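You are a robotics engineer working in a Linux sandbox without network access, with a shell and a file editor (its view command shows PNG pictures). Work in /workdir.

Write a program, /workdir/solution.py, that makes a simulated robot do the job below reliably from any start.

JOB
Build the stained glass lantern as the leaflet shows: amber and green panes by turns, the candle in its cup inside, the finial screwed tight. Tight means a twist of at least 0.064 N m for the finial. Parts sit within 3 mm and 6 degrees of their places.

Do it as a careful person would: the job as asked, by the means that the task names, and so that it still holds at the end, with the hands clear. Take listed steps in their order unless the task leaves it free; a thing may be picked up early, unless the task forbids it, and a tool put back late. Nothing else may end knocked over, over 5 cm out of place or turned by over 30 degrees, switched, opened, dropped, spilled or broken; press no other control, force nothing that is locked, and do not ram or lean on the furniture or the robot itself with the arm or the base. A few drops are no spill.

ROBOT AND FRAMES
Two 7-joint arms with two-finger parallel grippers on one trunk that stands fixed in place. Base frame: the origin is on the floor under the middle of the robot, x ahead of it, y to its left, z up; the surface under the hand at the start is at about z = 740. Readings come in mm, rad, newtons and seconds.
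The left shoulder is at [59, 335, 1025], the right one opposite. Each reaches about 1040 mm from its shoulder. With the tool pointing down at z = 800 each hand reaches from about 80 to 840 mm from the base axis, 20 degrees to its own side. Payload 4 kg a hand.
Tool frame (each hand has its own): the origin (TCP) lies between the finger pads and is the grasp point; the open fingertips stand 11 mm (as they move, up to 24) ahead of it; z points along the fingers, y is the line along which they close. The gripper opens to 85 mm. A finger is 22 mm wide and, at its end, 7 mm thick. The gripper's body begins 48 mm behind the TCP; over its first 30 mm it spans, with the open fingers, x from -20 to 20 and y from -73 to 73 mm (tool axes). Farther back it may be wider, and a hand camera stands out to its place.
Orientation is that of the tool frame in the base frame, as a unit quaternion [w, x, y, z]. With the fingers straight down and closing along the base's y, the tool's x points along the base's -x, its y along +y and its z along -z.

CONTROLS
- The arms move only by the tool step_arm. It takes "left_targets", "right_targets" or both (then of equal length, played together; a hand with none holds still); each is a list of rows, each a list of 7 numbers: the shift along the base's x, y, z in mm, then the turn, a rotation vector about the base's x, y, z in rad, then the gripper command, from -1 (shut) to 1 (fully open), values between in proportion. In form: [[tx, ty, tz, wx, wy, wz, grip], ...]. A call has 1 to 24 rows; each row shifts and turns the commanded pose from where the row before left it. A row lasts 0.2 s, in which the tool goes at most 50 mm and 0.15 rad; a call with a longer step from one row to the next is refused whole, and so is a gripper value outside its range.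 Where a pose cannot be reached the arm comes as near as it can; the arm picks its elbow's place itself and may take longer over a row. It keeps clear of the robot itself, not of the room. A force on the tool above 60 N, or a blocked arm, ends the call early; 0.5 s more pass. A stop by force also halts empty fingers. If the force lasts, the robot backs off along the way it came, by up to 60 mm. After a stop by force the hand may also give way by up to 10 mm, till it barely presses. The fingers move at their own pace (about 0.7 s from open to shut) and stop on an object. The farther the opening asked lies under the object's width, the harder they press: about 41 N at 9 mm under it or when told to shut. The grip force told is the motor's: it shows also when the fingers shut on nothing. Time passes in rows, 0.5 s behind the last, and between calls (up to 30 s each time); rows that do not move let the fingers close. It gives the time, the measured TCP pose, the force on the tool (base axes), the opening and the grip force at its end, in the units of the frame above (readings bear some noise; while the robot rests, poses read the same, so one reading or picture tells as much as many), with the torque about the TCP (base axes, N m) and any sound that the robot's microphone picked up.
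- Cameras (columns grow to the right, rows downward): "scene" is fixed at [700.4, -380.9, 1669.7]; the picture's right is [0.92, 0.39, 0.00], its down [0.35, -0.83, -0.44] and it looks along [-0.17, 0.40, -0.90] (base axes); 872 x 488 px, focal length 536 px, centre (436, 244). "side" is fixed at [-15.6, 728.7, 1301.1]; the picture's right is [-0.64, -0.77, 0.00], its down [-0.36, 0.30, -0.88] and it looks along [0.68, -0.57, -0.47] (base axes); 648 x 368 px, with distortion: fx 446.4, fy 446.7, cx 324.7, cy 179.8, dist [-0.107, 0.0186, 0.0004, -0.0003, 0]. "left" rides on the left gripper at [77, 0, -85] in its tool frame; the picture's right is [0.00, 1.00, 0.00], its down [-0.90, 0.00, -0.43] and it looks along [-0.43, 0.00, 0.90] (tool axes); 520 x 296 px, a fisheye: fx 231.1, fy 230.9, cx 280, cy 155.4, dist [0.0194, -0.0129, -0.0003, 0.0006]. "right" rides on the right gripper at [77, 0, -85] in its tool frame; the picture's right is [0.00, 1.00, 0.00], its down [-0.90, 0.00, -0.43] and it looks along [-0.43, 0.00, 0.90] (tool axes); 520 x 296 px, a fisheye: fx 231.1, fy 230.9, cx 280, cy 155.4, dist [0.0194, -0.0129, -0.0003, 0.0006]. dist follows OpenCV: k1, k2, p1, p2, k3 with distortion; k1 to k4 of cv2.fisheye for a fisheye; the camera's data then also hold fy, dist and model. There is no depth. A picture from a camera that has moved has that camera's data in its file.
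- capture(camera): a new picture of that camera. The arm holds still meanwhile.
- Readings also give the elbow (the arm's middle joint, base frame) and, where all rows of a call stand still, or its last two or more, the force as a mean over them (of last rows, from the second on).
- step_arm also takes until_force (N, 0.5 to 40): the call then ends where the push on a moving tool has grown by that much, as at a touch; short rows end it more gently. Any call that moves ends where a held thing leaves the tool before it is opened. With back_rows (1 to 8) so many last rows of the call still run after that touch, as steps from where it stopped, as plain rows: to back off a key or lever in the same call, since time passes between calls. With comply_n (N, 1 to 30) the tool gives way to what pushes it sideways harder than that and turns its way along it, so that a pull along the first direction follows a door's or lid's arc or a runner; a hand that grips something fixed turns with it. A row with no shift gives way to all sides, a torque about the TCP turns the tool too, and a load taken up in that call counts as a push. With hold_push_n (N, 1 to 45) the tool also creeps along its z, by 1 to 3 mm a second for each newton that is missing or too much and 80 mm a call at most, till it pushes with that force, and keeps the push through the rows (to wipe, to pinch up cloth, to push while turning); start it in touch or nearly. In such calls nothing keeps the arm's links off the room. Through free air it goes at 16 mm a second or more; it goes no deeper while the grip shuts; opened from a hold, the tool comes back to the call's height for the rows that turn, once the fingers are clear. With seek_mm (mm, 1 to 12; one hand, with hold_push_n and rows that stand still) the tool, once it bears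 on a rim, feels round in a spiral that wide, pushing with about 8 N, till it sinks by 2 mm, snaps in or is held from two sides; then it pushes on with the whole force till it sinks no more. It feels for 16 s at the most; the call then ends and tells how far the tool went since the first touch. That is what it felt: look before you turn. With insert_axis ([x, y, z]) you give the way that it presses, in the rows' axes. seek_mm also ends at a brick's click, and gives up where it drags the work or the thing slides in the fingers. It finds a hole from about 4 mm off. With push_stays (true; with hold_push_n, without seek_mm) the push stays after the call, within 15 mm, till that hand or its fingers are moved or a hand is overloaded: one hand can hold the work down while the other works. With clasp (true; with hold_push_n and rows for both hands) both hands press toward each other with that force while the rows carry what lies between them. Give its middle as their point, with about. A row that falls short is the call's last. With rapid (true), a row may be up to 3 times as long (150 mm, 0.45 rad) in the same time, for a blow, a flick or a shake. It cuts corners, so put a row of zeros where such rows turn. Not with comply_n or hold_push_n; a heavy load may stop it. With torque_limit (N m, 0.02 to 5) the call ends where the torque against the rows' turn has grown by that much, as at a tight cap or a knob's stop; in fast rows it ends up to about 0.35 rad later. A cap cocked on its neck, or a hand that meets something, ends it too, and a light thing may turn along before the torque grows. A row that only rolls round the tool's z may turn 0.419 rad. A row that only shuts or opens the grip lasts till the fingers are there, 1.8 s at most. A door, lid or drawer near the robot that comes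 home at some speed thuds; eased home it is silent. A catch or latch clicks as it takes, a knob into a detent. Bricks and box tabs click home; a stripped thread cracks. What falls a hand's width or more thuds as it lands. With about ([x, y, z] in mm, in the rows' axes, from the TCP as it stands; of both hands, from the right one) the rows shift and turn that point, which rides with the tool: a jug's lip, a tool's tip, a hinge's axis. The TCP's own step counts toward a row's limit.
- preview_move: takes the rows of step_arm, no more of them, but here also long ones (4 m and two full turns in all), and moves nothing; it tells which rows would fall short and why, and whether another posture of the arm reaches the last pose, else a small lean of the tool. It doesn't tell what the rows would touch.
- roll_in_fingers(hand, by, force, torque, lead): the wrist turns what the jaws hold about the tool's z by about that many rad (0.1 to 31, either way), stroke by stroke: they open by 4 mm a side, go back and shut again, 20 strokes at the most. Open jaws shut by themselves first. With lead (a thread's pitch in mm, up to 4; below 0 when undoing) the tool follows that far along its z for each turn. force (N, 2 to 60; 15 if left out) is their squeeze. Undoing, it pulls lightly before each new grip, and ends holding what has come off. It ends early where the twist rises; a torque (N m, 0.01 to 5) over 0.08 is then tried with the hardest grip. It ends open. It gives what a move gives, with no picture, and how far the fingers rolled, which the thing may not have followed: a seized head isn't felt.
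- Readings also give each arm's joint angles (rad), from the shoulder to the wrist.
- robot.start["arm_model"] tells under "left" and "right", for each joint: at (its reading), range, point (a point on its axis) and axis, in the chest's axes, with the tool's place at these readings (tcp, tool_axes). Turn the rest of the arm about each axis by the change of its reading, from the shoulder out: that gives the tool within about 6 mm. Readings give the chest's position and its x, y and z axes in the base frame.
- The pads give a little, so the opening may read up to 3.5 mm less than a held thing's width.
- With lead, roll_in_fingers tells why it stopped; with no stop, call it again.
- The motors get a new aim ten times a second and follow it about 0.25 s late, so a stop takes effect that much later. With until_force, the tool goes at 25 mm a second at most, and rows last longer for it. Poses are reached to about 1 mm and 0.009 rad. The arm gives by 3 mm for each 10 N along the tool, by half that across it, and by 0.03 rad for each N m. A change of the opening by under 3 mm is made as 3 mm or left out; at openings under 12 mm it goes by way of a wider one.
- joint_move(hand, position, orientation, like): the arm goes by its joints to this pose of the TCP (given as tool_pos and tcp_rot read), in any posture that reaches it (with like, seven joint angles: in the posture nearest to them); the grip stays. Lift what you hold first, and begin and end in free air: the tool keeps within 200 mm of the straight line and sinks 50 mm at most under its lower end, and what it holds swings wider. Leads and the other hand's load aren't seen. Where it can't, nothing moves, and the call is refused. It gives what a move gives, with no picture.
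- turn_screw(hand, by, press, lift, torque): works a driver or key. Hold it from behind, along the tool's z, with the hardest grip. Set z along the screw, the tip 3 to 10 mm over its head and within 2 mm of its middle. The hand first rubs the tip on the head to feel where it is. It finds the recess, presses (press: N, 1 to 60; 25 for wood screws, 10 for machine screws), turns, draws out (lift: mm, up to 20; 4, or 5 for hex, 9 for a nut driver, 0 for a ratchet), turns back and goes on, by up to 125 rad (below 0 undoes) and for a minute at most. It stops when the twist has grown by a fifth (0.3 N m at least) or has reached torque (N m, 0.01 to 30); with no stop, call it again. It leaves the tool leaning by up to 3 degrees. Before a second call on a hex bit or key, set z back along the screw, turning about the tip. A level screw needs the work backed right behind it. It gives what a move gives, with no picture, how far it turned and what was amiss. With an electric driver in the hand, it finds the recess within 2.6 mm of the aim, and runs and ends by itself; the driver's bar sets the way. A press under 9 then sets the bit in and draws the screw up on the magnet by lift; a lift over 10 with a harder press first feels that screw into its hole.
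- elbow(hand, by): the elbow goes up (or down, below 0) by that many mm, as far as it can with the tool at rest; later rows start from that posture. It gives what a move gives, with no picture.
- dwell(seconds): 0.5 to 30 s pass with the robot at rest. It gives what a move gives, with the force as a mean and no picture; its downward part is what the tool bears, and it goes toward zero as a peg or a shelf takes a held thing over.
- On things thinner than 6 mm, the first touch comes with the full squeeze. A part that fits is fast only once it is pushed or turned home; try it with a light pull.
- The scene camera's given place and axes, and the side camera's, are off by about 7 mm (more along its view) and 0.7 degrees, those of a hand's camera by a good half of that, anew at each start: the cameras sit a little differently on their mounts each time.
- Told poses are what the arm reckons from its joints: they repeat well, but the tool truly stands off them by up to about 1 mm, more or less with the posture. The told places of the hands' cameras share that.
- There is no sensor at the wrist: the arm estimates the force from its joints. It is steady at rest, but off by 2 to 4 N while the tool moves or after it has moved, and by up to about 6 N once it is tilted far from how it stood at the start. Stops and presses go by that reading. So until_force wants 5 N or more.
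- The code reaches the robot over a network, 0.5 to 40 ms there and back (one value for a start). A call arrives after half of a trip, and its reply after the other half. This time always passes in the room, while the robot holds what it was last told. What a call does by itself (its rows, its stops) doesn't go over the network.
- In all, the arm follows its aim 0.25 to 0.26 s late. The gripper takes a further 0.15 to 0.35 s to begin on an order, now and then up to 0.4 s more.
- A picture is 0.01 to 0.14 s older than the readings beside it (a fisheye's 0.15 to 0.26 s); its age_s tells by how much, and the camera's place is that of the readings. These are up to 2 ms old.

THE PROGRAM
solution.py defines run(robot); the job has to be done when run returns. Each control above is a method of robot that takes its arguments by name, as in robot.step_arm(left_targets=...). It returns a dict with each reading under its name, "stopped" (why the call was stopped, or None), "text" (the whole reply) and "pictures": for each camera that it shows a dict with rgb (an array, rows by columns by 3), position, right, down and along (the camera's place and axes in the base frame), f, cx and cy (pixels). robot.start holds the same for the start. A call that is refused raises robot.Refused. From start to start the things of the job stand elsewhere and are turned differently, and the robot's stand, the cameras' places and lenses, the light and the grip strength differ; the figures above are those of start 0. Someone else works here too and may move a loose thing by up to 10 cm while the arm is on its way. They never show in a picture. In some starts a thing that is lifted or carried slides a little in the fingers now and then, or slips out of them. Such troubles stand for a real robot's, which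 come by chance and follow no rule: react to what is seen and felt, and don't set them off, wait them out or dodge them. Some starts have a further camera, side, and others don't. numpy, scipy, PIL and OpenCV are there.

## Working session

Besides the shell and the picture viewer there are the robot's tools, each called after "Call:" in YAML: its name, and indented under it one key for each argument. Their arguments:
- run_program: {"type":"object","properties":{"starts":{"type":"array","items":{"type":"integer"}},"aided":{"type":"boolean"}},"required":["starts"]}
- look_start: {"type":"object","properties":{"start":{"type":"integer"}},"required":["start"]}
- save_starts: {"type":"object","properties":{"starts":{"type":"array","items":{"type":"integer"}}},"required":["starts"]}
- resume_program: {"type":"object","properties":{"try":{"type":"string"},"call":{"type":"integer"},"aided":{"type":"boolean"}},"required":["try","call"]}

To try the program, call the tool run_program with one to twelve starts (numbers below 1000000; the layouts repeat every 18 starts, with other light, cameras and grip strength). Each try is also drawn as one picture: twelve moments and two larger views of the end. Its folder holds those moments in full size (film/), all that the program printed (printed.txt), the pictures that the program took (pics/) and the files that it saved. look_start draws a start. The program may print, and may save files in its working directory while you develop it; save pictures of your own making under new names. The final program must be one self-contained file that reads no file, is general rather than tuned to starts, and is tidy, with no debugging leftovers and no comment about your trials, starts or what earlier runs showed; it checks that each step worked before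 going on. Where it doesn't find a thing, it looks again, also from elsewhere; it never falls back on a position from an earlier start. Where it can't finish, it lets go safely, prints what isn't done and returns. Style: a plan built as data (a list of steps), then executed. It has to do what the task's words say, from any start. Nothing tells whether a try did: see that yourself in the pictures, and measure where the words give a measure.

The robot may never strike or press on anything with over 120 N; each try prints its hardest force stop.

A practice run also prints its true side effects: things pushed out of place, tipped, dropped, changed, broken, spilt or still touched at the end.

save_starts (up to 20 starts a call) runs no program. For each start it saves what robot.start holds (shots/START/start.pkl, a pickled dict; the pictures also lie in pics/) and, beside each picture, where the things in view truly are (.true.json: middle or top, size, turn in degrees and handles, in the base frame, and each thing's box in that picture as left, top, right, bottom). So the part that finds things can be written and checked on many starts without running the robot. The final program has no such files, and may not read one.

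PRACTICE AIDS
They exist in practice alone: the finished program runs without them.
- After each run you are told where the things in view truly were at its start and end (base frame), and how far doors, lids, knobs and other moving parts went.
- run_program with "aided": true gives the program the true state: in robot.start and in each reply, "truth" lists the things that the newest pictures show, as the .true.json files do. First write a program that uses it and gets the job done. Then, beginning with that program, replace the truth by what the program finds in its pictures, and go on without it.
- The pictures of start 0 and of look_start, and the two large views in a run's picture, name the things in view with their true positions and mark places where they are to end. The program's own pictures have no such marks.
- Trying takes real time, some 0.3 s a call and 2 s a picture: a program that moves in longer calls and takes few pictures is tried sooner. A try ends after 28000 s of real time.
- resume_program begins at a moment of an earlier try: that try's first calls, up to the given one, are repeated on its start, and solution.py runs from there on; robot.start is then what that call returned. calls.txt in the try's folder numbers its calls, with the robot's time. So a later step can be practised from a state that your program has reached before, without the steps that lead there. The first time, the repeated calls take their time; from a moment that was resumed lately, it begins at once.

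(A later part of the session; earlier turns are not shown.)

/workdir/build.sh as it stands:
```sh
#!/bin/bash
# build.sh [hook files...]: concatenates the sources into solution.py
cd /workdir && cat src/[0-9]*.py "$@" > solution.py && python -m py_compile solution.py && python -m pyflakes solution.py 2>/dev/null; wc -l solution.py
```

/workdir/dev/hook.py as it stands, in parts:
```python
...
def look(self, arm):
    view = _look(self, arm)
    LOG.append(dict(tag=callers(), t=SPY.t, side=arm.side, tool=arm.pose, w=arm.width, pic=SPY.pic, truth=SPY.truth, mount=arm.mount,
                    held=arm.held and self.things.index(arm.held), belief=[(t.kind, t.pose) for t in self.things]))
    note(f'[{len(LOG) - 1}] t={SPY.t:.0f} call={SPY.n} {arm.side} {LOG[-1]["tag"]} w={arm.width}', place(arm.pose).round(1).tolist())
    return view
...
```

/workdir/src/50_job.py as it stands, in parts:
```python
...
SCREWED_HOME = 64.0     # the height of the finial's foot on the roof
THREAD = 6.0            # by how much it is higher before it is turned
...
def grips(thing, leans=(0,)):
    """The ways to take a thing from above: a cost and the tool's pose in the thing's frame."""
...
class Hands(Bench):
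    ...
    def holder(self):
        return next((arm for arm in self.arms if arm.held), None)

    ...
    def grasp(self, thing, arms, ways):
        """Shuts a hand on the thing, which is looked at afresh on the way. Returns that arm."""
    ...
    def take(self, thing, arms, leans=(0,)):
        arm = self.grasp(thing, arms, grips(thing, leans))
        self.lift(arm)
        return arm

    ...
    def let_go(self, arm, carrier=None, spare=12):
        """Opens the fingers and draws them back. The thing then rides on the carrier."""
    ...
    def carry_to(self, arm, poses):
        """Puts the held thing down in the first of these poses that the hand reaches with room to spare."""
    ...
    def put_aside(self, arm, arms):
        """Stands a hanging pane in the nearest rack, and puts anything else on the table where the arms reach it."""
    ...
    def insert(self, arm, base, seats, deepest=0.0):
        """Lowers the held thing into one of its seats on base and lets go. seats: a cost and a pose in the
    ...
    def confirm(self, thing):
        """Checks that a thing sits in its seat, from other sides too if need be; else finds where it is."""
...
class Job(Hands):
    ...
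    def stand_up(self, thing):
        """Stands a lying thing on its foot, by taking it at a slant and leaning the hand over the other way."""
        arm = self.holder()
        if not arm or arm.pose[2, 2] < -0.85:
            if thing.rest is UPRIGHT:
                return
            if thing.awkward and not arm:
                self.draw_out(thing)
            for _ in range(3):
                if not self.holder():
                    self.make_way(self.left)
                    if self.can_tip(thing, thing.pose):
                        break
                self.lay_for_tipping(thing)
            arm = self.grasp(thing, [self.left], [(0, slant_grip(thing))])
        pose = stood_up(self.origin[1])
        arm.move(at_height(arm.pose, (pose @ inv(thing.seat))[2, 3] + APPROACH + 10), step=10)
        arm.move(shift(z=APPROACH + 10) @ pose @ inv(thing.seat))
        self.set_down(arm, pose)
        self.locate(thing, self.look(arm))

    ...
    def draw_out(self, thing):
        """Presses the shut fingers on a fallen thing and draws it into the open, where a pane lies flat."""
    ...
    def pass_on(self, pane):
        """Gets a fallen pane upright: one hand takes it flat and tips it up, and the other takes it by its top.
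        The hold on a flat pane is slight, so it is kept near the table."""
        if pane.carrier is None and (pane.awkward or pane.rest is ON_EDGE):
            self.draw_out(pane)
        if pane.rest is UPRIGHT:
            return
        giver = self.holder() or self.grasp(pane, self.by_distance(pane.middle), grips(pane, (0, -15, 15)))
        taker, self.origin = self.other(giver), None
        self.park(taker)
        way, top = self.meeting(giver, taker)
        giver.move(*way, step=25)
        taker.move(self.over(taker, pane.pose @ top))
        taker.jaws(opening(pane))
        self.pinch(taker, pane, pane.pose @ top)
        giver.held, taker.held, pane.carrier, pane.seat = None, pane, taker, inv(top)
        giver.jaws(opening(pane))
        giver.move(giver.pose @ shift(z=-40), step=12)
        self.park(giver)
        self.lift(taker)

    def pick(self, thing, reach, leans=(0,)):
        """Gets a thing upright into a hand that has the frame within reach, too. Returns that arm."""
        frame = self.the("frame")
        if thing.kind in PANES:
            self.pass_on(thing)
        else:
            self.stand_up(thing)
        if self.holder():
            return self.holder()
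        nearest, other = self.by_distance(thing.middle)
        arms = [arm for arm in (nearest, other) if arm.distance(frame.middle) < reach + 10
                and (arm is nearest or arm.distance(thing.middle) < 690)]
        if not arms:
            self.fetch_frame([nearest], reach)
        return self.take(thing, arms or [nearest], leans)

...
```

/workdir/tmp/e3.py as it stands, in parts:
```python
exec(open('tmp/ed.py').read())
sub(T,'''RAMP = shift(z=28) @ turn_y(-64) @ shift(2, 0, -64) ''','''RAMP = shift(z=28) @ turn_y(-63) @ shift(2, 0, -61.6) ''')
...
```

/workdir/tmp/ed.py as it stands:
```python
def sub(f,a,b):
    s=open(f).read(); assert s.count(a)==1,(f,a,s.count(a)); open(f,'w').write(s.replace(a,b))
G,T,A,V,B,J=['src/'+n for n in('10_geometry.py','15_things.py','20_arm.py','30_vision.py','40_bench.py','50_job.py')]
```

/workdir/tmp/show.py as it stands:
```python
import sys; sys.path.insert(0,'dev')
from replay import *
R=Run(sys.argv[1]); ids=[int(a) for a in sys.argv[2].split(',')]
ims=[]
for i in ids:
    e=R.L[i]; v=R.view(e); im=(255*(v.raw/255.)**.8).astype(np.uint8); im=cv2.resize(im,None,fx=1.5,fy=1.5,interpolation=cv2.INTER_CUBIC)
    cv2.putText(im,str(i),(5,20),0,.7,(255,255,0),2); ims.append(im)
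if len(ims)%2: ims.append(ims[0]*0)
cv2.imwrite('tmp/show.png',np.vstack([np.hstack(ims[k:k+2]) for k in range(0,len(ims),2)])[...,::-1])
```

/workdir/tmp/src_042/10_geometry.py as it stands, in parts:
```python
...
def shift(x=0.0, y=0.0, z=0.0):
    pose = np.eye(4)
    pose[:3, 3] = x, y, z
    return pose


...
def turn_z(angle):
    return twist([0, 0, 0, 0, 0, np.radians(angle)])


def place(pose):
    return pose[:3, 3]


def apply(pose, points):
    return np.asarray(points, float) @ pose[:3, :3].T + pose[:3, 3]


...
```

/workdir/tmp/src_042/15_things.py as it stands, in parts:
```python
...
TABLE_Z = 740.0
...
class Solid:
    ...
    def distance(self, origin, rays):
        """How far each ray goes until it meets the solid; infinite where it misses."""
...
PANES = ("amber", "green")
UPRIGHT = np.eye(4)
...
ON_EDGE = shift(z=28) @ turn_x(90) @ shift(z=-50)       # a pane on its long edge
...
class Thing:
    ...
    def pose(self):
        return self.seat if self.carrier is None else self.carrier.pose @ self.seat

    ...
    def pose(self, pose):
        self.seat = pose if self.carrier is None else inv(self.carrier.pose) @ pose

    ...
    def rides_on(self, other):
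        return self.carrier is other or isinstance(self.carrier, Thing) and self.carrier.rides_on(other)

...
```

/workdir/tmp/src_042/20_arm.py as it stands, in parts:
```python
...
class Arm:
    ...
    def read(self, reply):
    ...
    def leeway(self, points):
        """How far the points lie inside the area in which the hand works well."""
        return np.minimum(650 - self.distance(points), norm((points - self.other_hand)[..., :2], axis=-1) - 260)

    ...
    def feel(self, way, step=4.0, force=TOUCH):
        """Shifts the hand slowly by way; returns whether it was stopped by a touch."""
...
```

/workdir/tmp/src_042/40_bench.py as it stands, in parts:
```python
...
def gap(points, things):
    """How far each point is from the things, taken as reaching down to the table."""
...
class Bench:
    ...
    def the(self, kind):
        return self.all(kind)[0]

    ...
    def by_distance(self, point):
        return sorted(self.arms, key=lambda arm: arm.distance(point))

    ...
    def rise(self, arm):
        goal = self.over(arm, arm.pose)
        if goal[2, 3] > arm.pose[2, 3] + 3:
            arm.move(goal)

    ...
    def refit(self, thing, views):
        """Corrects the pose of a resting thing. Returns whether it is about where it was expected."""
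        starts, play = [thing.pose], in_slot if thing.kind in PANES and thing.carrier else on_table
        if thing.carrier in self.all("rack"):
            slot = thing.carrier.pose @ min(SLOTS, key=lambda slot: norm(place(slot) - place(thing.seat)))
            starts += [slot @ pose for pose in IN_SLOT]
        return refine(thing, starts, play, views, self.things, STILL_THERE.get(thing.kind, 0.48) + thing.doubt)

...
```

```bash
cd /workdir; n=$(grep -n "== drop_and_pick" runs/043_start3013/notes.txt | head -1 | cut -d: -f1); sed -n "$n,\$p" runs/043_start3013/notes.txt | head -52 | cut -c1-200; grep -n "draw_out" runs/043_*/notes.txt | cut -c1-200; grep -n -B3 -A8 "fetch_frame | \|SETBACK something" runs/043_start3013/notes.txt | cut -c1-200 | head -30
```

```text
== drop_and_pick t 428.4
[59] t=438 call=370 right grasp<take<lay_for_tipping<stand_up w=46.0 [665.8, -78.7, 972.5]
   fit finial on_table OK [0.89] moved [-1.4, 1.0, -0.0] err [-0.8, 0.6, 0.1] tilt 89/90.0
[60] t=442 call=373 right grasp<take<lay_for_tipping<stand_up w=46.0 [664.0, -77.7, 810.4]
   fit finial on_table OK [0.97] moved [0.3, 0.2, -0.0] err [-0.6, 0.8, 0.1] tilt 89/90.0
[61] t=449 call=380 right grasp<take<lay_for_tipping<stand_up w=24.8 [664.0, -77.4, 765.0]
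   fit finial on_table OK [0.67] moved [0.1, 0.2, -0.0] err [-0.8, 1.7, 0.1] tilt 89/90.0
[62] t=456 call=386 right look_at_load<set_down<carry_to<lay_for_tipping w=24.8 [430.5, 161.4, 973.2]
   fit finial in_hand OK [0.86, 0.85, 0.2, 0.19] moved [1.0, 0.4, 0.6] err [0.1, -0.6, -0.0] tilt 89/89.8
   lower short 0.7
[63] t=480 call=402 left grasp<stand_up<pick<drop_and_pick w=43.9 [428.5, 158.0, 972.0]
   fit finial on_table OK [0.87] moved [-4.1, 2.2, -0.0] err [0.1, -1.1, 0.1] tilt 87/90.0
[64] t=483 call=405 left grasp<stand_up<pick<drop_and_pick w=43.9 [424.1, 160.6, 812.1]
   fit finial on_table OK [0.93] moved [0.4, -0.3, -0.0] err [0.2, -1.3, 0.1] tilt 87/90.0
[65] t=489 call=411 left grasp<stand_up<pick<drop_and_pick w=24.8 [425.1, 160.1, 765.7]
   fit finial on_table OK [0.75] moved [0.6, -0.1, -0.0] err [-0.2, -1.4, 0.1] tilt 87/90.0
[66] t=494 call=415 left look_at_load<set_down<stand_up<pick w=24.8 [432.5, 175.6, 821.0]
   fit finial in_hand OK [0.68, 0.23, 0.09, 0.22] moved [-0.0, 0.1, -0.5] err [1.0, 0.4, 0.5] tilt 3/0.5
   lower short 1.0
[67] t=503 call=423 left stand_up<pick<drop_and_pick w=45.1 [441.1, 194.2, 790.3]
   fit finial on_table OK [0.92] moved [-1.4, -1.5, -0.0] err [0.4, -1.1, -0.0] tilt 0/0.0
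   elbow left 506.1 [379.0, 432.2, 1279.0]
   elbow left 507.2 [384.0, 397.0, 1284.9]
[68] t=517 call=432 left grasp<take<pick<drop_and_pick w=45.1 [426.6, 161.5, 970.3]
   fit finial on_table OK [0.93] moved [0.2, 0.1, -0.0] err [0.7, -1.0, -0.0] tilt 0/0.0
[69] t=520 call=435 left grasp<take<pick<drop_and_pick w=45.1 [425.9, 160.4, 815.1]
   fit finial on_table FAIL [0.0] moved [0.0, 0.0, 0.0] err [-60.3, 28.0, -0.0] tilt 0/0.0
[70] t=522 call=438 left views_of<find<locate<grasp w=45.1 [425.9, 161.6, 971.7]
   fit finial on_table OK [0.89, 0.46, 0.41, 0.39, 0.48, 0.4] moved [60.1, -28.7, 0.0] err [-0.3, -0.8, 0.0] tilt 0/0.0
SETBACK the finial was not seen where it was expected
== recover t 522.3
== drop_and_pick t 524.6
SETBACK no hand can get at the finial
== recover t 524.6
== drop_and_pick t 526.5
SETBACK no hand can get at the finial
== recover t 526.5
== put_down t 528.4
== drop_and_pick t 528.4
SETBACK no hand can get at the finial
== recover t 528.4
== drop_and_pick t 530.2
SETBACK no hand can get at the finial
== recover t 530.2
== drop_and_pick t 532.1
SETBACK no hand can get at the finial
== recover t 532.1
== put_down t 534.0
== drop_and_pick t 534.0
SETBACK no hand can get at the finial
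== recover t 534.0
== drop_and_pick t 535.9
53-   fit frame on_table OK [0.93] moved [-0.3, -0.1, 0.0] err [0.1, -0.3, 0.5] tilt 0/0.0
54-[20] t=139 call=109 left grasp<fetch_frame w=14.8 [631.5, 127.8, 853.7]
55-   fit frame on_table OK [0.87] moved [0.2, -0.0, -0.0] err [0.2, -0.3, 0.5] tilt 0/0.0
56:SETBACK something slipped out of the left hand
57-== recover t 145.3
58-[21] t=150 call=119 left views_of<find<recover w=35.2 [565.9, 59.9, 904.2]
59-   fit frame on_table OK [0.9, 0.07, 0.11, 0.31, 0.21] moved [18.7, 45.2, -0.0] err [0.4, -0.1, 0.5] tilt 0/0.0
60-== fetch_frame t 151.6
61-[22] t=155 call=125 left grasp<fetch_frame w=35.2 [624.3, 35.0, 904.1]
62-   fit frame on_table OK [0.92] moved [-0.5, 0.0, 0.0] err [-0.1, -0.1, 0.5] tilt 0/0.0
63-[23] t=161 call=130 left grasp<fetch_frame w=14.8 [624.3, 35.0, 854.5]
64-   fit frame on_table OK [0.87] moved [0.0, -0.0, 0.0] err [0.9, 0.1, 0.5] tilt 0/0.0
```

```bash
cd /workdir; python tmp/show.py runs/043_start3013 64,66,68,70
```

```text
(no output)
```

View /workdir/tmp/show.png

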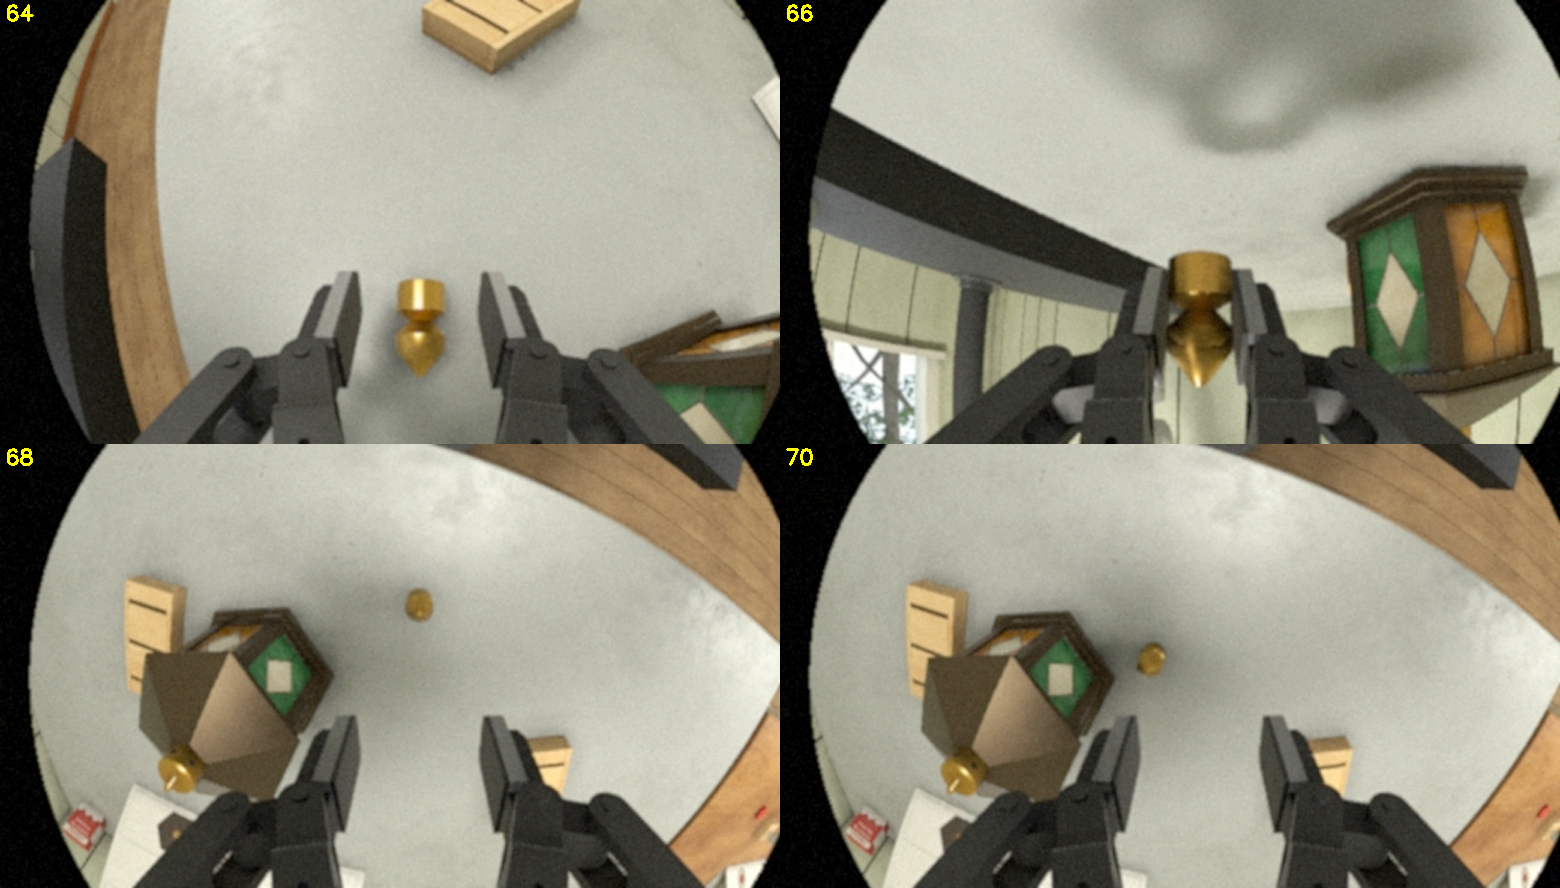

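```bash
cd /workdir; python - <<'E'
exec(open('tmp/ed.py').read())
sub(J,'''            if thing.awkward and not arm:
                self.draw_out(thing)
''','')
sub(J,'''        if pane.carrier is None and (pane.awkward or pane.rest is ON_EDGE):
            self.draw_out(pane)
''','')
sub(J,'''    def pick(self, thing, reach, leans=(0,)):
        """Gets a thing upright into a hand that has the frame within reach, too. Returns that arm."""
        frame = self.the("frame")
''','''    def bring_out(self, thing):
        """Gets a thing into the open that the fingers cannot take from straight above where it is."""
        if thing.rest is UPRIGHT and thing.kind not in PANES:
            arm = self.take(thing, self.by_distance(thing.middle), leans=(0, -15, 15, -30, 30))
            self.put_aside(arm, [arm])
        else:
            self.draw_out(thing)

    def pick(self, thing, reach, leans=(0,)):
        """Gets a thing upright into a hand that has the frame within reach, too. Returns that arm."""
        frame = self.the("frame")
        if thing.carrier is None and (thing.awkward or thing.rest is ON_EDGE):
            self.bring_out(thing)
''')
E
cat > dev/near.py <<'E'

# ---- dev: a small part close to the lantern
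import random
MODE = {}
def lay(job, kind):
    thing, frame = job.the(kind), job.the('frame')
    if kind == 'finial' and MODE['up']: job.stand_up(thing)
    arm = job.holder() or job.take(thing, job.by_distance(thing.middle)[:1], leans=(0, -15, 15))
    others = [t for t in job.things if t is not thing and t is not frame and not t.rides_on(frame)]
    opts = []
    for a in range(0, 360, 10):
        u = apply(turn_z(a), [1, 0, 0]); spot = place(frame.pose) + 165 * u
        r = min(gap(np.array([place(frame.pose) + 65 * u]), others)[0] - 83, gap(np.array([spot]), others)[0] - 40)
        if spot[0] > 360 and arm.leeway(spot) > 0 and max(b.distance(place(frame.pose) + 55 * u) for b in job.arms) < 640:
            opts.append((-min(r, 15) + random.random(), a, spot))
    opts.sort(key=lambda o: o[0])
    job.carry_to(arm, (shift(*s) @ turn_z(a + MODE['yaw'] + f) @ thing.rest for _, a, s in opts for f in (0, 180, 90, 270)[:4 if thing.rest is UPRIGHT else 2]))
def push(job, kind):
    thing, frame = job.the(kind), job.the('frame')
    job.rise(job.left); job.rise(job.right)
    ahead = (thing.middle - frame.middle) * [1, 1, 0]; ahead /= norm(ahead)
    ways = [(place(g) @ (ahead @ frame.pose[:3, :3]) / 3, g) for _, g in grips(frame)]
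    arm = job.grasp(frame, job.by_distance(frame.middle), ways)
    k = next(k for k in range(200) if gap(apply(thing.pose, thing.corners) * [1, 1, 0] + [0, 0, TABLE_Z] - k * ahead, [frame]).min() < MODE['gap'])
    arm.feel(k * ahead, step=5, force=15)
    job.let_go(arm, spare=21); job.rise(arm); job.refit(frame, [job.look(arm)])
    print('SET', kind, MODE, 'distance', norm((thing.middle - frame.middle)[:2]).round())
def choose(job):
    MODE.update(up=random.random() < 0.4, yaw=random.choice((0, 45, 90, 90, 135)), gap=random.choice((8, 15, 25, 35)))
def pick_only(job):
    job.pick(job.the('finial'), 650)
    arm = job.holder(); roof = job.the('roof')
    job.insert(arm, roof, [(0, shift(z=SCREWED_HOME + THREAD) @ turn_z(yaw)) for yaw in range(0, 360, 30)])
    job.confirm(job.the('finial'))
PLAN = PLAN[:4] + [('c', choose, ()), ('lay', lay, ('finial',)), ('push', push, ('finial',)), PLAN[-3], ('pick', pick_only, ()), PLAN[-1]]
E
./build.sh dev/hook.py dev/near.py
```

```text
1774 solution.py
```

Call:
run_program:
  starts: [3014,3015,3016,3017,3018,3019,3020,3021]
  aided: true

```text
start 3014: the program ran to its end; ended at 456 s after 378 calls; force stops 0; side effects: none; picture: runs/044_start3014/film.png
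truly, at the start (base frame, mm): lantern frame middle [681.0, 66.0, 797.0], turned 48.0 degrees; candle cup middle [508.0, 175.0, 752.0], turned 123.0 degrees; lantern candle middle [418.0, 62.0, 761.0], turned -80.0 degrees; amber pane middle [658.0, 287.0, 798.0], turned -85.0 degrees; amber pane middle [705.0, 290.0, 798.0], turned -85.0 degrees; amber pane middle [753.0, 294.0, 798.0], turned -85.0 degrees; green pane middle [522.0, -156.0, 798.0], turned -79.0 degrees; green pane middle [569.0, -146.0, 798.0], turned -79.0 degrees; green pane middle [616.0, -137.0, 798.0], turned -79.0 degrees; lantern roof middle [480.0, 515.0, 778.0], turned -176.0 degrees; finial middle [538.0, -284.0, 752.0], turned -61.0 degrees; pane rack middle [567.0, -147.0, 754.0], turned -79.0 degrees
truly, at the end (base frame, mm): lantern frame middle [538.0, 11.0, 797.0], turned 43.0 degrees; candle cup middle [538.0, 11.0, 786.0], turned -99.0 degrees; lantern candle middle [538.0, 12.0, 799.0], turned 71.0 degrees; amber pane middle [658.0, 287.0, 798.0], turned -85.0 degrees; amber pane middle [705.0, 290.0, 798.0], turned -85.0 degrees; amber pane middle [753.0, 294.0, 798.0], turned -85.0 degrees; green pane middle [522.0, -156.0, 798.0], turned -79.0 degrees; green pane middle [569.0, -146.0, 798.0], turned -79.0 degrees; green pane middle [616.0, -137.0, 798.0], turned -79.0 degrees; lantern roof middle [539.0, 11.0, 885.0], turned 43.0 degrees; finial middle [539.0, 11.0, 940.0], turned 105.0 degrees; pane rack middle [567.0, -147.0, 754.0], turned -79.0 degrees; pane rack middle [704.0, 290.0, 754.0], turned -85.0 degrees
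[19] fetch_frame | the frame is stuck
SET finial {'up': True, 'yaw': 90, 'gap': 35} distance 133.0
[49] pick_only | no hand can get at the finial
The lantern is built.

start 3015: the program ran to its end; ended at 396 s after 329 calls; force stops 0; side effects: none; picture: runs/044_start3015/film.png
truly, at the start (base frame, mm): lantern frame middle [631.0, 52.0, 797.0], turned -115.0 degrees; candle cup middle [398.0, 152.0, 752.0], turned 140.0 degrees; lantern candle middle [436.0, -34.0, 761.0], turned 116.0 degrees; amber pane middle [600.0, 324.0, 798.0], turned -95.0 degrees; amber pane middle [648.0, 319.0, 798.0], turned -95.0 degrees; amber pane middle [696.0, 315.0, 798.0], turned -95.0 degrees; green pane middle [612.0, -187.0, 798.0], turned -117.0 degrees; green pane middle [655.0, -209.0, 798.0], turned -117.0 degrees; green pane middle [698.0, -231.0, 798.0], turned -117.0 degrees; lantern roof middle [610.0, 511.0, 778.0], turned 154.0 degrees; finial middle [630.0, -354.0, 752.0], turned -10.0 degrees; pane rack middle [653.0, -208.0, 754.0], turned -117.0 degrees; pane rack middle [646.0, 319.0, 754.0], turned -95.0 degrees; lantern leaflet middle [858.0, 51.0, 873.0], turned -90.0 degrees
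truly, at the end (base frame, mm): lantern frame middle [520.0, 6.0, 797.0], turned -121.0 degrees; candle cup middle [519.0, 6.0, 786.0], turned -116.0 degrees; lantern candle middle [518.0, 6.0, 799.0], turned -154.0 degrees; amber pane middle [600.0, 324.0, 798.0], turned -95.0 degrees; amber pane middle [648.0, 319.0, 798.0], turned -95.0 degrees; amber pane middle [696.0, 315.0, 798.0], turned -95.0 degrees; green pane middle [612.0, -187.0, 798.0], turned -117.0 degrees; green pane middle [655.0, -209.0, 798.0], turned -117.0 degrees; green pane middle [698.0, -231.0, 798.0], turned -117.0 degrees; lantern roof middle [520.0, 7.0, 885.0], turned 0.0 degrees; finial middle [520.0, 7.0, 940.0], turned 109.0 degrees; pane rack middle [653.0, -208.0, 754.0], turned -117.0 degrees; pane rack middle [646.0, 319.0, 754.0], turned -95.0 degrees
SET finial {'up': True, 'yaw': 90, 'gap': 25} distance 117.0
[42] pick_only | no hand can get at the finial
The lantern is built.

start 3016: the program ran to its end; ended at 416 s after 342 calls; force stops 0; side effects: none; picture: runs/044_start3016/film.png
truly, at the start (base frame, mm): lantern frame middle [602.0, 46.0, 797.0], turned 95.0 degrees; candle cup middle [454.0, 194.0, 752.0], turned 26.0 degrees; lantern candle middle [443.0, -63.0, 761.0], turned 121.0 degrees; amber pane middle [561.0, 200.0, 798.0], turned -78.0 degrees; amber pane middle [608.0, 210.0, 798.0], turned -78.0 degrees; amber pane middle [655.0, 219.0, 798.0], turned -78.0 degrees; green pane middle [611.0, -250.0, 798.0], turned -105.0 degrees; green pane middle [657.0, -263.0, 798.0], turned -105.0 degrees; green pane middle [704.0, -276.0, 798.0], turned -105.0 degrees; lantern roof middle [524.0, 396.0, 778.0], turned -21.0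 degrees; finial middle [407.0, -166.0, 752.0], turned -41.0 degrees; pane rack middle [656.0, -263.0, 754.0], turned -105.0 degrees; pane rack middle [606.0, 209.0, 754.0], turned -78.0 degrees
truly, at the end (base frame, mm): lantern frame middle [563.0, -15.0, 797.0], turned 81.0 degrees; candle cup middle [564.0, -15.0, 786.0], turned 150.0 degrees; lantern candle middle [564.0, -15.0, 799.0], turned -24.0 degrees; amber pane middle [561.0, 200.0, 798.0], turned -78.0 degrees; amber pane middle [608.0, 210.0, 798.0], turned -78.0 degrees; amber pane middle [655.0, 219.0, 798.0], turned -78.0 degrees; green pane middle [611.0, -250.0, 798.0], turned -105.0 degrees; green pane middle [657.0, -263.0, 798.0], turned -105.0 degrees; green pane middle [704.0, -276.0, 798.0], turned -105.0 degrees; lantern roof middle [564.0, -15.0, 885.0], turned -159.0 degrees; finial middle [564.0, -15.0, 940.0], turned 165.0 degrees; pane rack middle [656.0, -263.0, 754.0], turned -105.0 degrees; pane rack middle [606.0, 209.0, 754.0], turned -78.0 degrees
SET finial {'up': False, 'yaw': 135, 'gap': 15} distance 147.0
The lantern is built.

start 3017: the program ran to its end; ended at 454 s after 419 calls; force stops 0; side effects: none; picture: runs/044_start3017/film.png
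truly, at the start (base frame, mm): lantern frame middle [696.0, -11.0, 797.0], turned 87.0 degrees; candle cup middle [461.0, -39.0, 752.0], turned -143.0 degrees; lantern candle middle [531.0, -126.0, 761.0], turned -92.0 degrees; amber pane middle [680.0, 307.0, 798.0], turned -125.0 degrees; amber pane middle [719.0, 279.0, 798.0], turned -125.0 degrees; amber pane middle [759.0, 252.0, 798.0], turned -125.0 degrees; green pane middle [636.0, -187.0, 798.0], turned -84.0 degrees; green pane middle [683.0, -182.0, 798.0], turned -84.0 degrees; green pane middle [731.0, -177.0, 798.0], turned -84.0 degrees; lantern roof middle [746.0, 490.0, 778.0], turned 60.0 degrees; finial middle [635.0, -278.0, 752.0], turned -79.0 degrees; pane rack middle [682.0, -182.0, 754.0], turned -84.0 degrees; pane rack middle [718.0, 280.0, 754.0], turned -125.0 degrees
truly, at the end (base frame, mm): lantern frame middle [537.0, 39.0, 797.0], turned 104.0 degrees; candle cup middle [465.0, -85.0, 752.0], turned -152.0 degrees; lantern candle middle [537.0, 38.0, 795.0], turned 156.0 degrees; amber pane middle [680.0, 307.0, 798.0], turned -125.0 degrees; amber pane middle [719.0, 279.0, 798.0], turned -125.0 degrees; amber pane middle [759.0, 252.0, 798.0], turned -125.0 degrees; green pane middle [636.0, -187.0, 798.0], turned -84.0 degrees; green pane middle [683.0, -182.0, 798.0], turned -84.0 degrees; green pane middle [731.0, -177.0, 798.0], turned -84.0 degrees; lantern roof middle [537.0, 38.0, 885.0], turned 165.0 degrees; finial middle [582.0, 124.0, 763.0], turned 39.0 degrees; pane rack middle [682.0, -182.0, 754.0], turned -84.0 degrees
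[13] fit_round cup 34.0 | something slipped out of the right hand
[13] recover | something slipped out of the left hand
[14] fit_round cup 34.0 | the cup slipped out
[27] lay finial | the finial was not seen where it was expected
SET finial {'up': True, 'yaw': 135, 'gap': 35} distance 123.0
[49] pick_only | no hand can get at the finial
[56] pick_only | something slipped out of the left hand
[59] pick_only | no hand can get at the finial
[59] pick_only | no hand can get at the finial
[59] pick_only | no hand can get at the finial
[59] pick_only | no hand can get at the finial
[59] pick_only | no hand can get at the finial
[59] pick_only | no hand can get at the finial
[59] pick_only | no hand can get at the finial
[59] pick_only | no hand can get at the finial
[59] pick_only | no hand can get at the finial
[59] pick_only | no hand can get at the finial
Not done: pick; take the hands away

start 3018: the program ran to its end; ended at 405 s after 353 calls; force stops 0; side effects: none; picture: runs/044_start3018/film.png
truly, at the start (base frame, mm): lantern frame middle [614.0, 42.0, 797.0], turned -89.0 degrees; candle cup middle [585.0, 211.0, 752.0], turned -161.0 degrees; lantern candle middle [437.0, -53.0, 761.0], turned 178.0 degrees; amber pane middle [521.0, 319.0, 798.0], turned -87.0 degrees; amber pane middle [569.0, 322.0, 798.0], turned -87.0 degrees; amber pane middle [617.0, 324.0, 798.0], turned -87.0 degrees; green pane middle [457.0, -192.0, 798.0], turned -98.0 degrees; green pane middle [504.0, -199.0, 798.0], turned -98.0 degrees; green pane middle [552.0, -206.0, 798.0], turned -98.0 degrees; lantern roof middle [725.0, 532.0, 778.0], turned -83.0 degrees; finial middle [636.0, -305.0, 752.0], turned 97.0 degrees; pane rack middle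 [567.0, 321.0, 754.0], turned -87.0 degrees; pane rack middle [503.0, -198.0, 754.0], turned -98.0 degrees
truly, at the end (base frame, mm): lantern frame middle [549.0, -7.0, 797.0], turned -89.0 degrees; candle cup middle [548.0, -7.0, 786.0], turned -44.0 degrees; lantern candle middle [548.0, -7.0, 799.0], turned 53.0 degrees; amber pane middle [521.0, 319.0, 798.0], turned -87.0 degrees; amber pane middle [569.0, 322.0, 798.0], turned -87.0 degrees; amber pane middle [617.0, 324.0, 798.0], turned -87.0 degrees; green pane middle [457.0, -192.0, 798.0], turned -98.0 degrees; green pane middle [504.0, -199.0, 798.0], turned -98.0 degrees; green pane middle [552.0, -206.0, 798.0], turned -98.0 degrees; lantern roof middle [548.0, -6.0, 885.0], turned 91.0 degrees; finial middle [548.0, -6.0, 940.0], turned 44.0 degrees; pane rack middle [503.0, -198.0, 754.0], turned -98.0 degrees; pane rack middle [567.0, 321.0, 754.0], turned -87.0 degrees
[10] fit_round cup 34.0 | the cup was not seen where it was expected
[30] lay finial | something slipped out of the left hand
SET finial {'up': True, 'yaw': 135, 'gap': 35} distance 152.0
The lantern is built.

start 3019: the program ran to its end; ended at 299 s after 256 calls; force stops 0; side effects: none; picture: runs/044_start3019/film.png
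truly, at the start (base frame, mm): lantern frame middle [619.0, 18.0, 797.0], turned -36.0 degrees; candle cup middle [478.0, 190.0, 752.0], turned 25.0 degrees; lantern candle middle [424.0, 31.0, 761.0], turned 81.0 degrees; amber pane middle [619.0, 212.0, 798.0], turned -100.0 degrees; amber pane middle [667.0, 204.0, 798.0], turned -100.0 degrees; amber pane middle [714.0, 196.0, 798.0], turned -100.0 degrees; green pane middle [421.0, -170.0, 798.0], turned -89.0 degrees; green pane middle [469.0, -170.0, 798.0], turned -89.0 degrees; green pane middle [517.0, -169.0, 798.0], turned -89.0 degrees; lantern roof middle [475.0, 405.0, 778.0], turned 156.0 degrees; finial middle [628.0, -222.0, 752.0], turned 148.0 degrees; pane rack middle [468.0, -170.0, 754.0], turned -89.0 degrees; pane rack middle [665.0, 204.0, 754.0], turned -100.0 degrees
truly, at the end (base frame, mm): lantern frame middle [504.0, -9.0, 797.0], turned -40.0 degrees; candle cup middle [504.0, -9.0, 786.0], turned 147.0 degrees; lantern candle middle [504.0, -9.0, 799.0], turned -149.0 degrees; amber pane middle [619.0, 212.0, 798.0], turned -100.0 degrees; amber pane middle [667.0, 204.0, 798.0], turned -100.0 degrees; amber pane middle [714.0, 196.0, 798.0], turned -100.0 degrees; green pane middle [421.0, -170.0, 798.0], turned -89.0 degrees; green pane middle [469.0, -170.0, 798.0], turned -89.0 degrees; green pane middle [517.0, -169.0, 798.0], turned -89.0 degrees; lantern roof middle [504.0, -9.0, 885.0], turned 20.0 degrees; finial middle [421.0, 24.0, 752.0], turned 175.0 degrees; pane rack middle [468.0, -170.0, 754.0], turned -89.0 degrees
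SET finial {'up': False, 'yaw': 90, 'gap': 15} distance 109.0
[33] pick_only | no hand can get at the finial
[34] pick_only | no hand can get at the finial
[34] pick_only | no hand can get at the finial
[34] pick_only | no hand can get at the finial
[34] pick_only | no hand can get at the finial
[34] pick_only | no hand can get at the finial
[34] pick_only | no hand can get at the finial
[34] pick_only | no hand can get at the finial
[34] pick_only | no hand can get at the finial
[34] pick_only | no hand can get at the finial
[34] pick_only | no hand can get at the finial
[34] pick_only | no hand can get at the finial
Not done: pick; take the hands away

start 3020: the program ran to its end; ended at 406 s after 361 calls; force stops 0; side effects: none; picture: runs/044_start3020/film.png
truly, at the start (base frame, mm): lantern frame middle [623.0, 101.0, 797.0], turned -48.0 degrees; candle cup middle [381.0, 183.0, 752.0], turned 2.0 degrees; lantern candle middle [384.0, 40.0, 761.0], turned -80.0 degrees; amber pane middle [586.0, 309.0, 798.0], turned -93.0 degrees; amber pane middle [634.0, 306.0, 798.0], turned -93.0 degrees; amber pane middle [682.0, 303.0, 798.0], turned -93.0 degrees; green pane middle [459.0, -109.0, 798.0], turned -123.0 degrees; green pane middle [499.0, -135.0, 798.0], turned -123.0 degrees; green pane middle [539.0, -160.0, 798.0], turned -123.0 degrees; lantern roof middle [472.0, 570.0, 778.0], turned -153.0 degrees; finial middle [618.0, -276.0, 752.0], turned 153.0 degrees; pane rack middle [632.0, 306.0, 754.0], turned -93.0 degrees; pane rack middle [498.0, -134.0, 754.0], turned -123.0 degrees; lantern leaflet middle [855.0, 10.0, 873.0], turned -88.0 degrees
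truly, at the end (base frame, mm): lantern frame middle [518.0, 40.0, 797.0], turned -62.0 degrees; candle cup middle [517.0, 41.0, 786.0], turned 100.0 degrees; lantern candle middle [517.0, 41.0, 799.0], turned 14.0 degrees; amber pane middle [586.0, 309.0, 798.0], turned -93.0 degrees; amber pane middle [634.0, 306.0, 798.0], turned -93.0 degrees; amber pane middle [682.0, 303.0, 798.0], turned -93.0 degrees; green pane middle [459.0, -109.0, 798.0], turned -123.0 degrees; green pane middle [499.0, -135.0, 798.0], turned -123.0 degrees; green pane middle [539.0, -160.0, 798.0], turned -123.0 degrees; lantern roof middle [518.0, 39.0, 885.0], turned 58.0 degrees; finial middle [518.0, 39.0, 940.0], turned -141.0 degrees; pane rack middle [498.0, -134.0, 754.0], turned -123.0 degrees; pane rack middle [632.0, 306.0, 754.0], turned -93.0 degrees
SET finial {'up': False, 'yaw': 45, 'gap': 15} distance 112.0
[37] pick_only | no hand can get at the finial
[50] pick_only | the finial was not seen where it was expected
The lantern is built.

start 3021: the program ran to its end; ended at 325 s after 278 calls; force stops 0; side effects: none; picture: runs/044_start3021/film.png
truly, at the start (base frame, mm): lantern frame middle [725.0, 27.0, 797.0], turned 121.0 degrees; candle cup middle [506.0, 107.0, 752.0], turned 111.0 degrees; lantern candle middle [495.0, -67.0, 761.0], turned -121.0 degrees; amber pane middle [619.0, 233.0, 798.0], turned -94.0 degrees; amber pane middle [667.0, 230.0, 798.0], turned -94.0 degrees; amber pane middle [715.0, 227.0, 798.0], turned -94.0 degrees; green pane middle [498.0, -234.0, 798.0], turned -85.0 degrees; green pane middle [546.0, -230.0, 798.0], turned -85.0 degrees; green pane middle [594.0, -225.0, 798.0], turned -85.0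 degrees; lantern roof middle [729.0, 369.0, 778.0], turned -177.0 degrees; finial middle [728.0, -248.0, 752.0], turned -22.0 degrees; pane rack middle [544.0, -230.0, 754.0], turned -85.0 degrees; pane rack middle [666.0, 230.0, 754.0], turned -94.0 degrees
truly, at the end (base frame, mm): lantern frame middle [512.0, -20.0, 797.0], turned 123.0 degrees; candle cup middle [511.0, -21.0, 786.0], turned -135.0 degrees; lantern candle middle [512.0, -20.0, 799.0], turned -9.0 degrees; amber pane middle [619.0, 233.0, 798.0], turned -94.0 degrees; amber pane middle [667.0, 230.0, 798.0], turned -94.0 degrees; amber pane middle [715.0, 227.0, 798.0], turned -94.0 degrees; green pane middle [498.0, -234.0, 798.0], turned -85.0 degrees; green pane middle [546.0, -230.0, 798.0], turned -85.0 degrees; green pane middle [594.0, -225.0, 798.0], turned -85.0 degrees; lantern roof middle [511.0, -22.0, 885.0], turned 3.0 degrees; finial middle [410.0, 0.0, 752.0], turned -162.0 degrees; pane rack middle [544.0, -230.0, 754.0], turned -85.0 degrees; pane rack middle [666.0, 230.0, 754.0], turned -94.0 degrees
SET finial {'up': False, 'yaw': 90, 'gap': 15} distance 107.0
[36] pick_only | no hand can get at the finial
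[37] pick_only | no hand can get at the finial
[37] pick_only | no hand can get at the finial
[37] pick_only | no hand can get at the finial
[37] pick_only | no hand can get at the finial
[37] pick_only | no hand can get at the finial
[37] pick_only | no hand can get at the finial
[37] pick_only | no hand can get at the finial
[37] pick_only | no hand can get at the finial
[37] pick_only | no hand can get at the finial
[37] pick_only | no hand can get at the finial
[37] pick_only | no hand can get at the finial
Not done: pick; take the hands away
```

```bash
cd /workdir; sed -n '/== fit_round cup/,/== fetch_frame/p' runs/044_start3017/notes.txt | cut -c1-200; python tmp/show.py runs/044_start3017 13,14,15,16
```

```text
== fit_round cup 34.0 t 48.0
[8] t=62 call=42 right grasp<fetch_frame<pick<fit_round w=35.3 [640.4, -41.4, 903.2]
   fit frame on_table OK [0.96] moved [0.2, 0.1, -0.0] err [-1.4, -1.6, 0.5] tilt 0/0.0
[9] t=69 call=49 right grasp<fetch_frame<pick<fit_round w=14.9 [641.3, -40.7, 853.9]
   fit frame on_table OK [0.88] moved [-0.5, -0.5, -0.0] err [-1.2, -1.1, 0.5] tilt 0/0.0
[10] t=76 call=56 right fetch_frame<pick<fit_round w=36.0 [605.6, -66.7, 904.0]
   fit frame on_table OK [0.95] moved [-4.4, 7.2, -0.0] err [-1.7, -1.2, 0.5] tilt 0/0.0
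[11] t=80 call=61 right grasp<take<pick<fit_round w=64.7 [459.8, -39.6, 904.3]
   fit cup on_table OK [0.77] moved [-0.6, -0.1, -0.0] err [-1.8, -1.5, -0.0] tilt 0/0.0
[12] t=82 call=64 right grasp<take<pick<fit_round w=64.7 [458.9, -40.8, 814.8]
   fit cup on_table OK [0.69] moved [0.5, 0.4, -0.0] err [-1.3, -1.2, -0.0] tilt 0/0.0
[13] t=89 call=71 right grasp<take<pick<fit_round w=43.6 [459.3, -40.2, 769.6]
   fit cup on_table OK [0.78] moved [0.5, -0.9, -0.0] err [0.2, -1.1, -0.0] tilt 0/0.0
   >> step_arm 92.2 move<rise<lift<take ['heard: thud']
SETBACK something slipped out of the right hand
== recover t 92.2
SETBACK something slipped out of the left hand
== fit_round cup 34.0 t 92.7
[14] t=97 call=78 right look_at_load<insert<fit_round w=32.0 [656.5, -29.9, 910.1]
SETBACK the cup slipped out
== recover t 97.3
[15] t=102 call=84 right views_of<find<track_down<recover w=56.1 [657.3, -29.8, 940.4]
   fit frame on_table OK [0.91] moved [-0.6, 0.1, -0.0] err [-2.3, -1.1, 0.5] tilt 0/0.0
   fit cup in_seat OK [0.64, 0.67, 0.71] moved [1.4, 1.3, 0.2] err [192.2, 57.2, 34.2] tilt 0/0.0
== fit_round cup 34.0 t 102.4
[16] t=103 call=86 right views_of<confirm<fit_round w=56.1 [657.3, -29.7, 940.3]
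   fit frame on_table OK [0.9] moved [0.0, 0.0, 0.0] err [-2.3, -1.1, 0.5] tilt 0/0.0
   fit cup in_seat OK [0.64, 0.67, 0.69] moved [1.5, 1.3, 0.1] err [192.2, 57.2, 34.1] tilt 0/0.0
== fit_round candle 37.0 t 103.2
[17] t=109 call=91 right grasp<take<pick<fit_round w=58.7 [528.4, -125.3, 903.9]
   fit candle on_table OK [0.93] moved [-0.1, 0.2, 0.0] err [-2.2, -0.2, 0.0] tilt 0/0.0
[18] t=111 call=94 right grasp<take<pick<fit_round w=58.7 [528.5, -126.8, 831.3]
   fit candle on_table OK [0.92] moved [0.6, -0.3, -0.0] err [-1.6, -0.5, -0.0] tilt 0/0.0
[19] t=118 call=101 right grasp<take<pick<fit_round w=38.0 [529.5, -126.9, 786.1]
   fit candle on_table OK [0.93] moved [0.1, -1.2, -0.0] err [-0.7, -1.0, 0.0] tilt 0/0.0
[20] t=125 call=107 right look_at_load<insert<fit_round w=38.0 [657.2, -29.8, 925.6]
   fit candle in_hand OK [0.86, 0.84, 0.29, 0.39] moved [0.2, -1.2, 0.7] err [-1.4, -0.2, 1.2] tilt 0/0.0
   fit frame on_table OK [0.93] moved [-0.3, 0.1, -0.0] err [-2.5, -1.0, 0.5] tilt 0/0.0
   lower short -2.1
[21] t=139 call=117 right views_of<confirm<fit_round w=49.5 [656.7, -29.1, 904.0]
   fit frame on_table OK [0.85] moved [0.2, -0.2, 0.0] err [-2.3, -1.2, 0.5] tilt 0/0.0
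   fit candle in_seat OK [0.89, 0.87, 0.86] moved [-0.1, -0.5, -1.7] err [-1.5, -0.7, 1.3] tilt 0/0.3
== fetch_frame t 138.9
```

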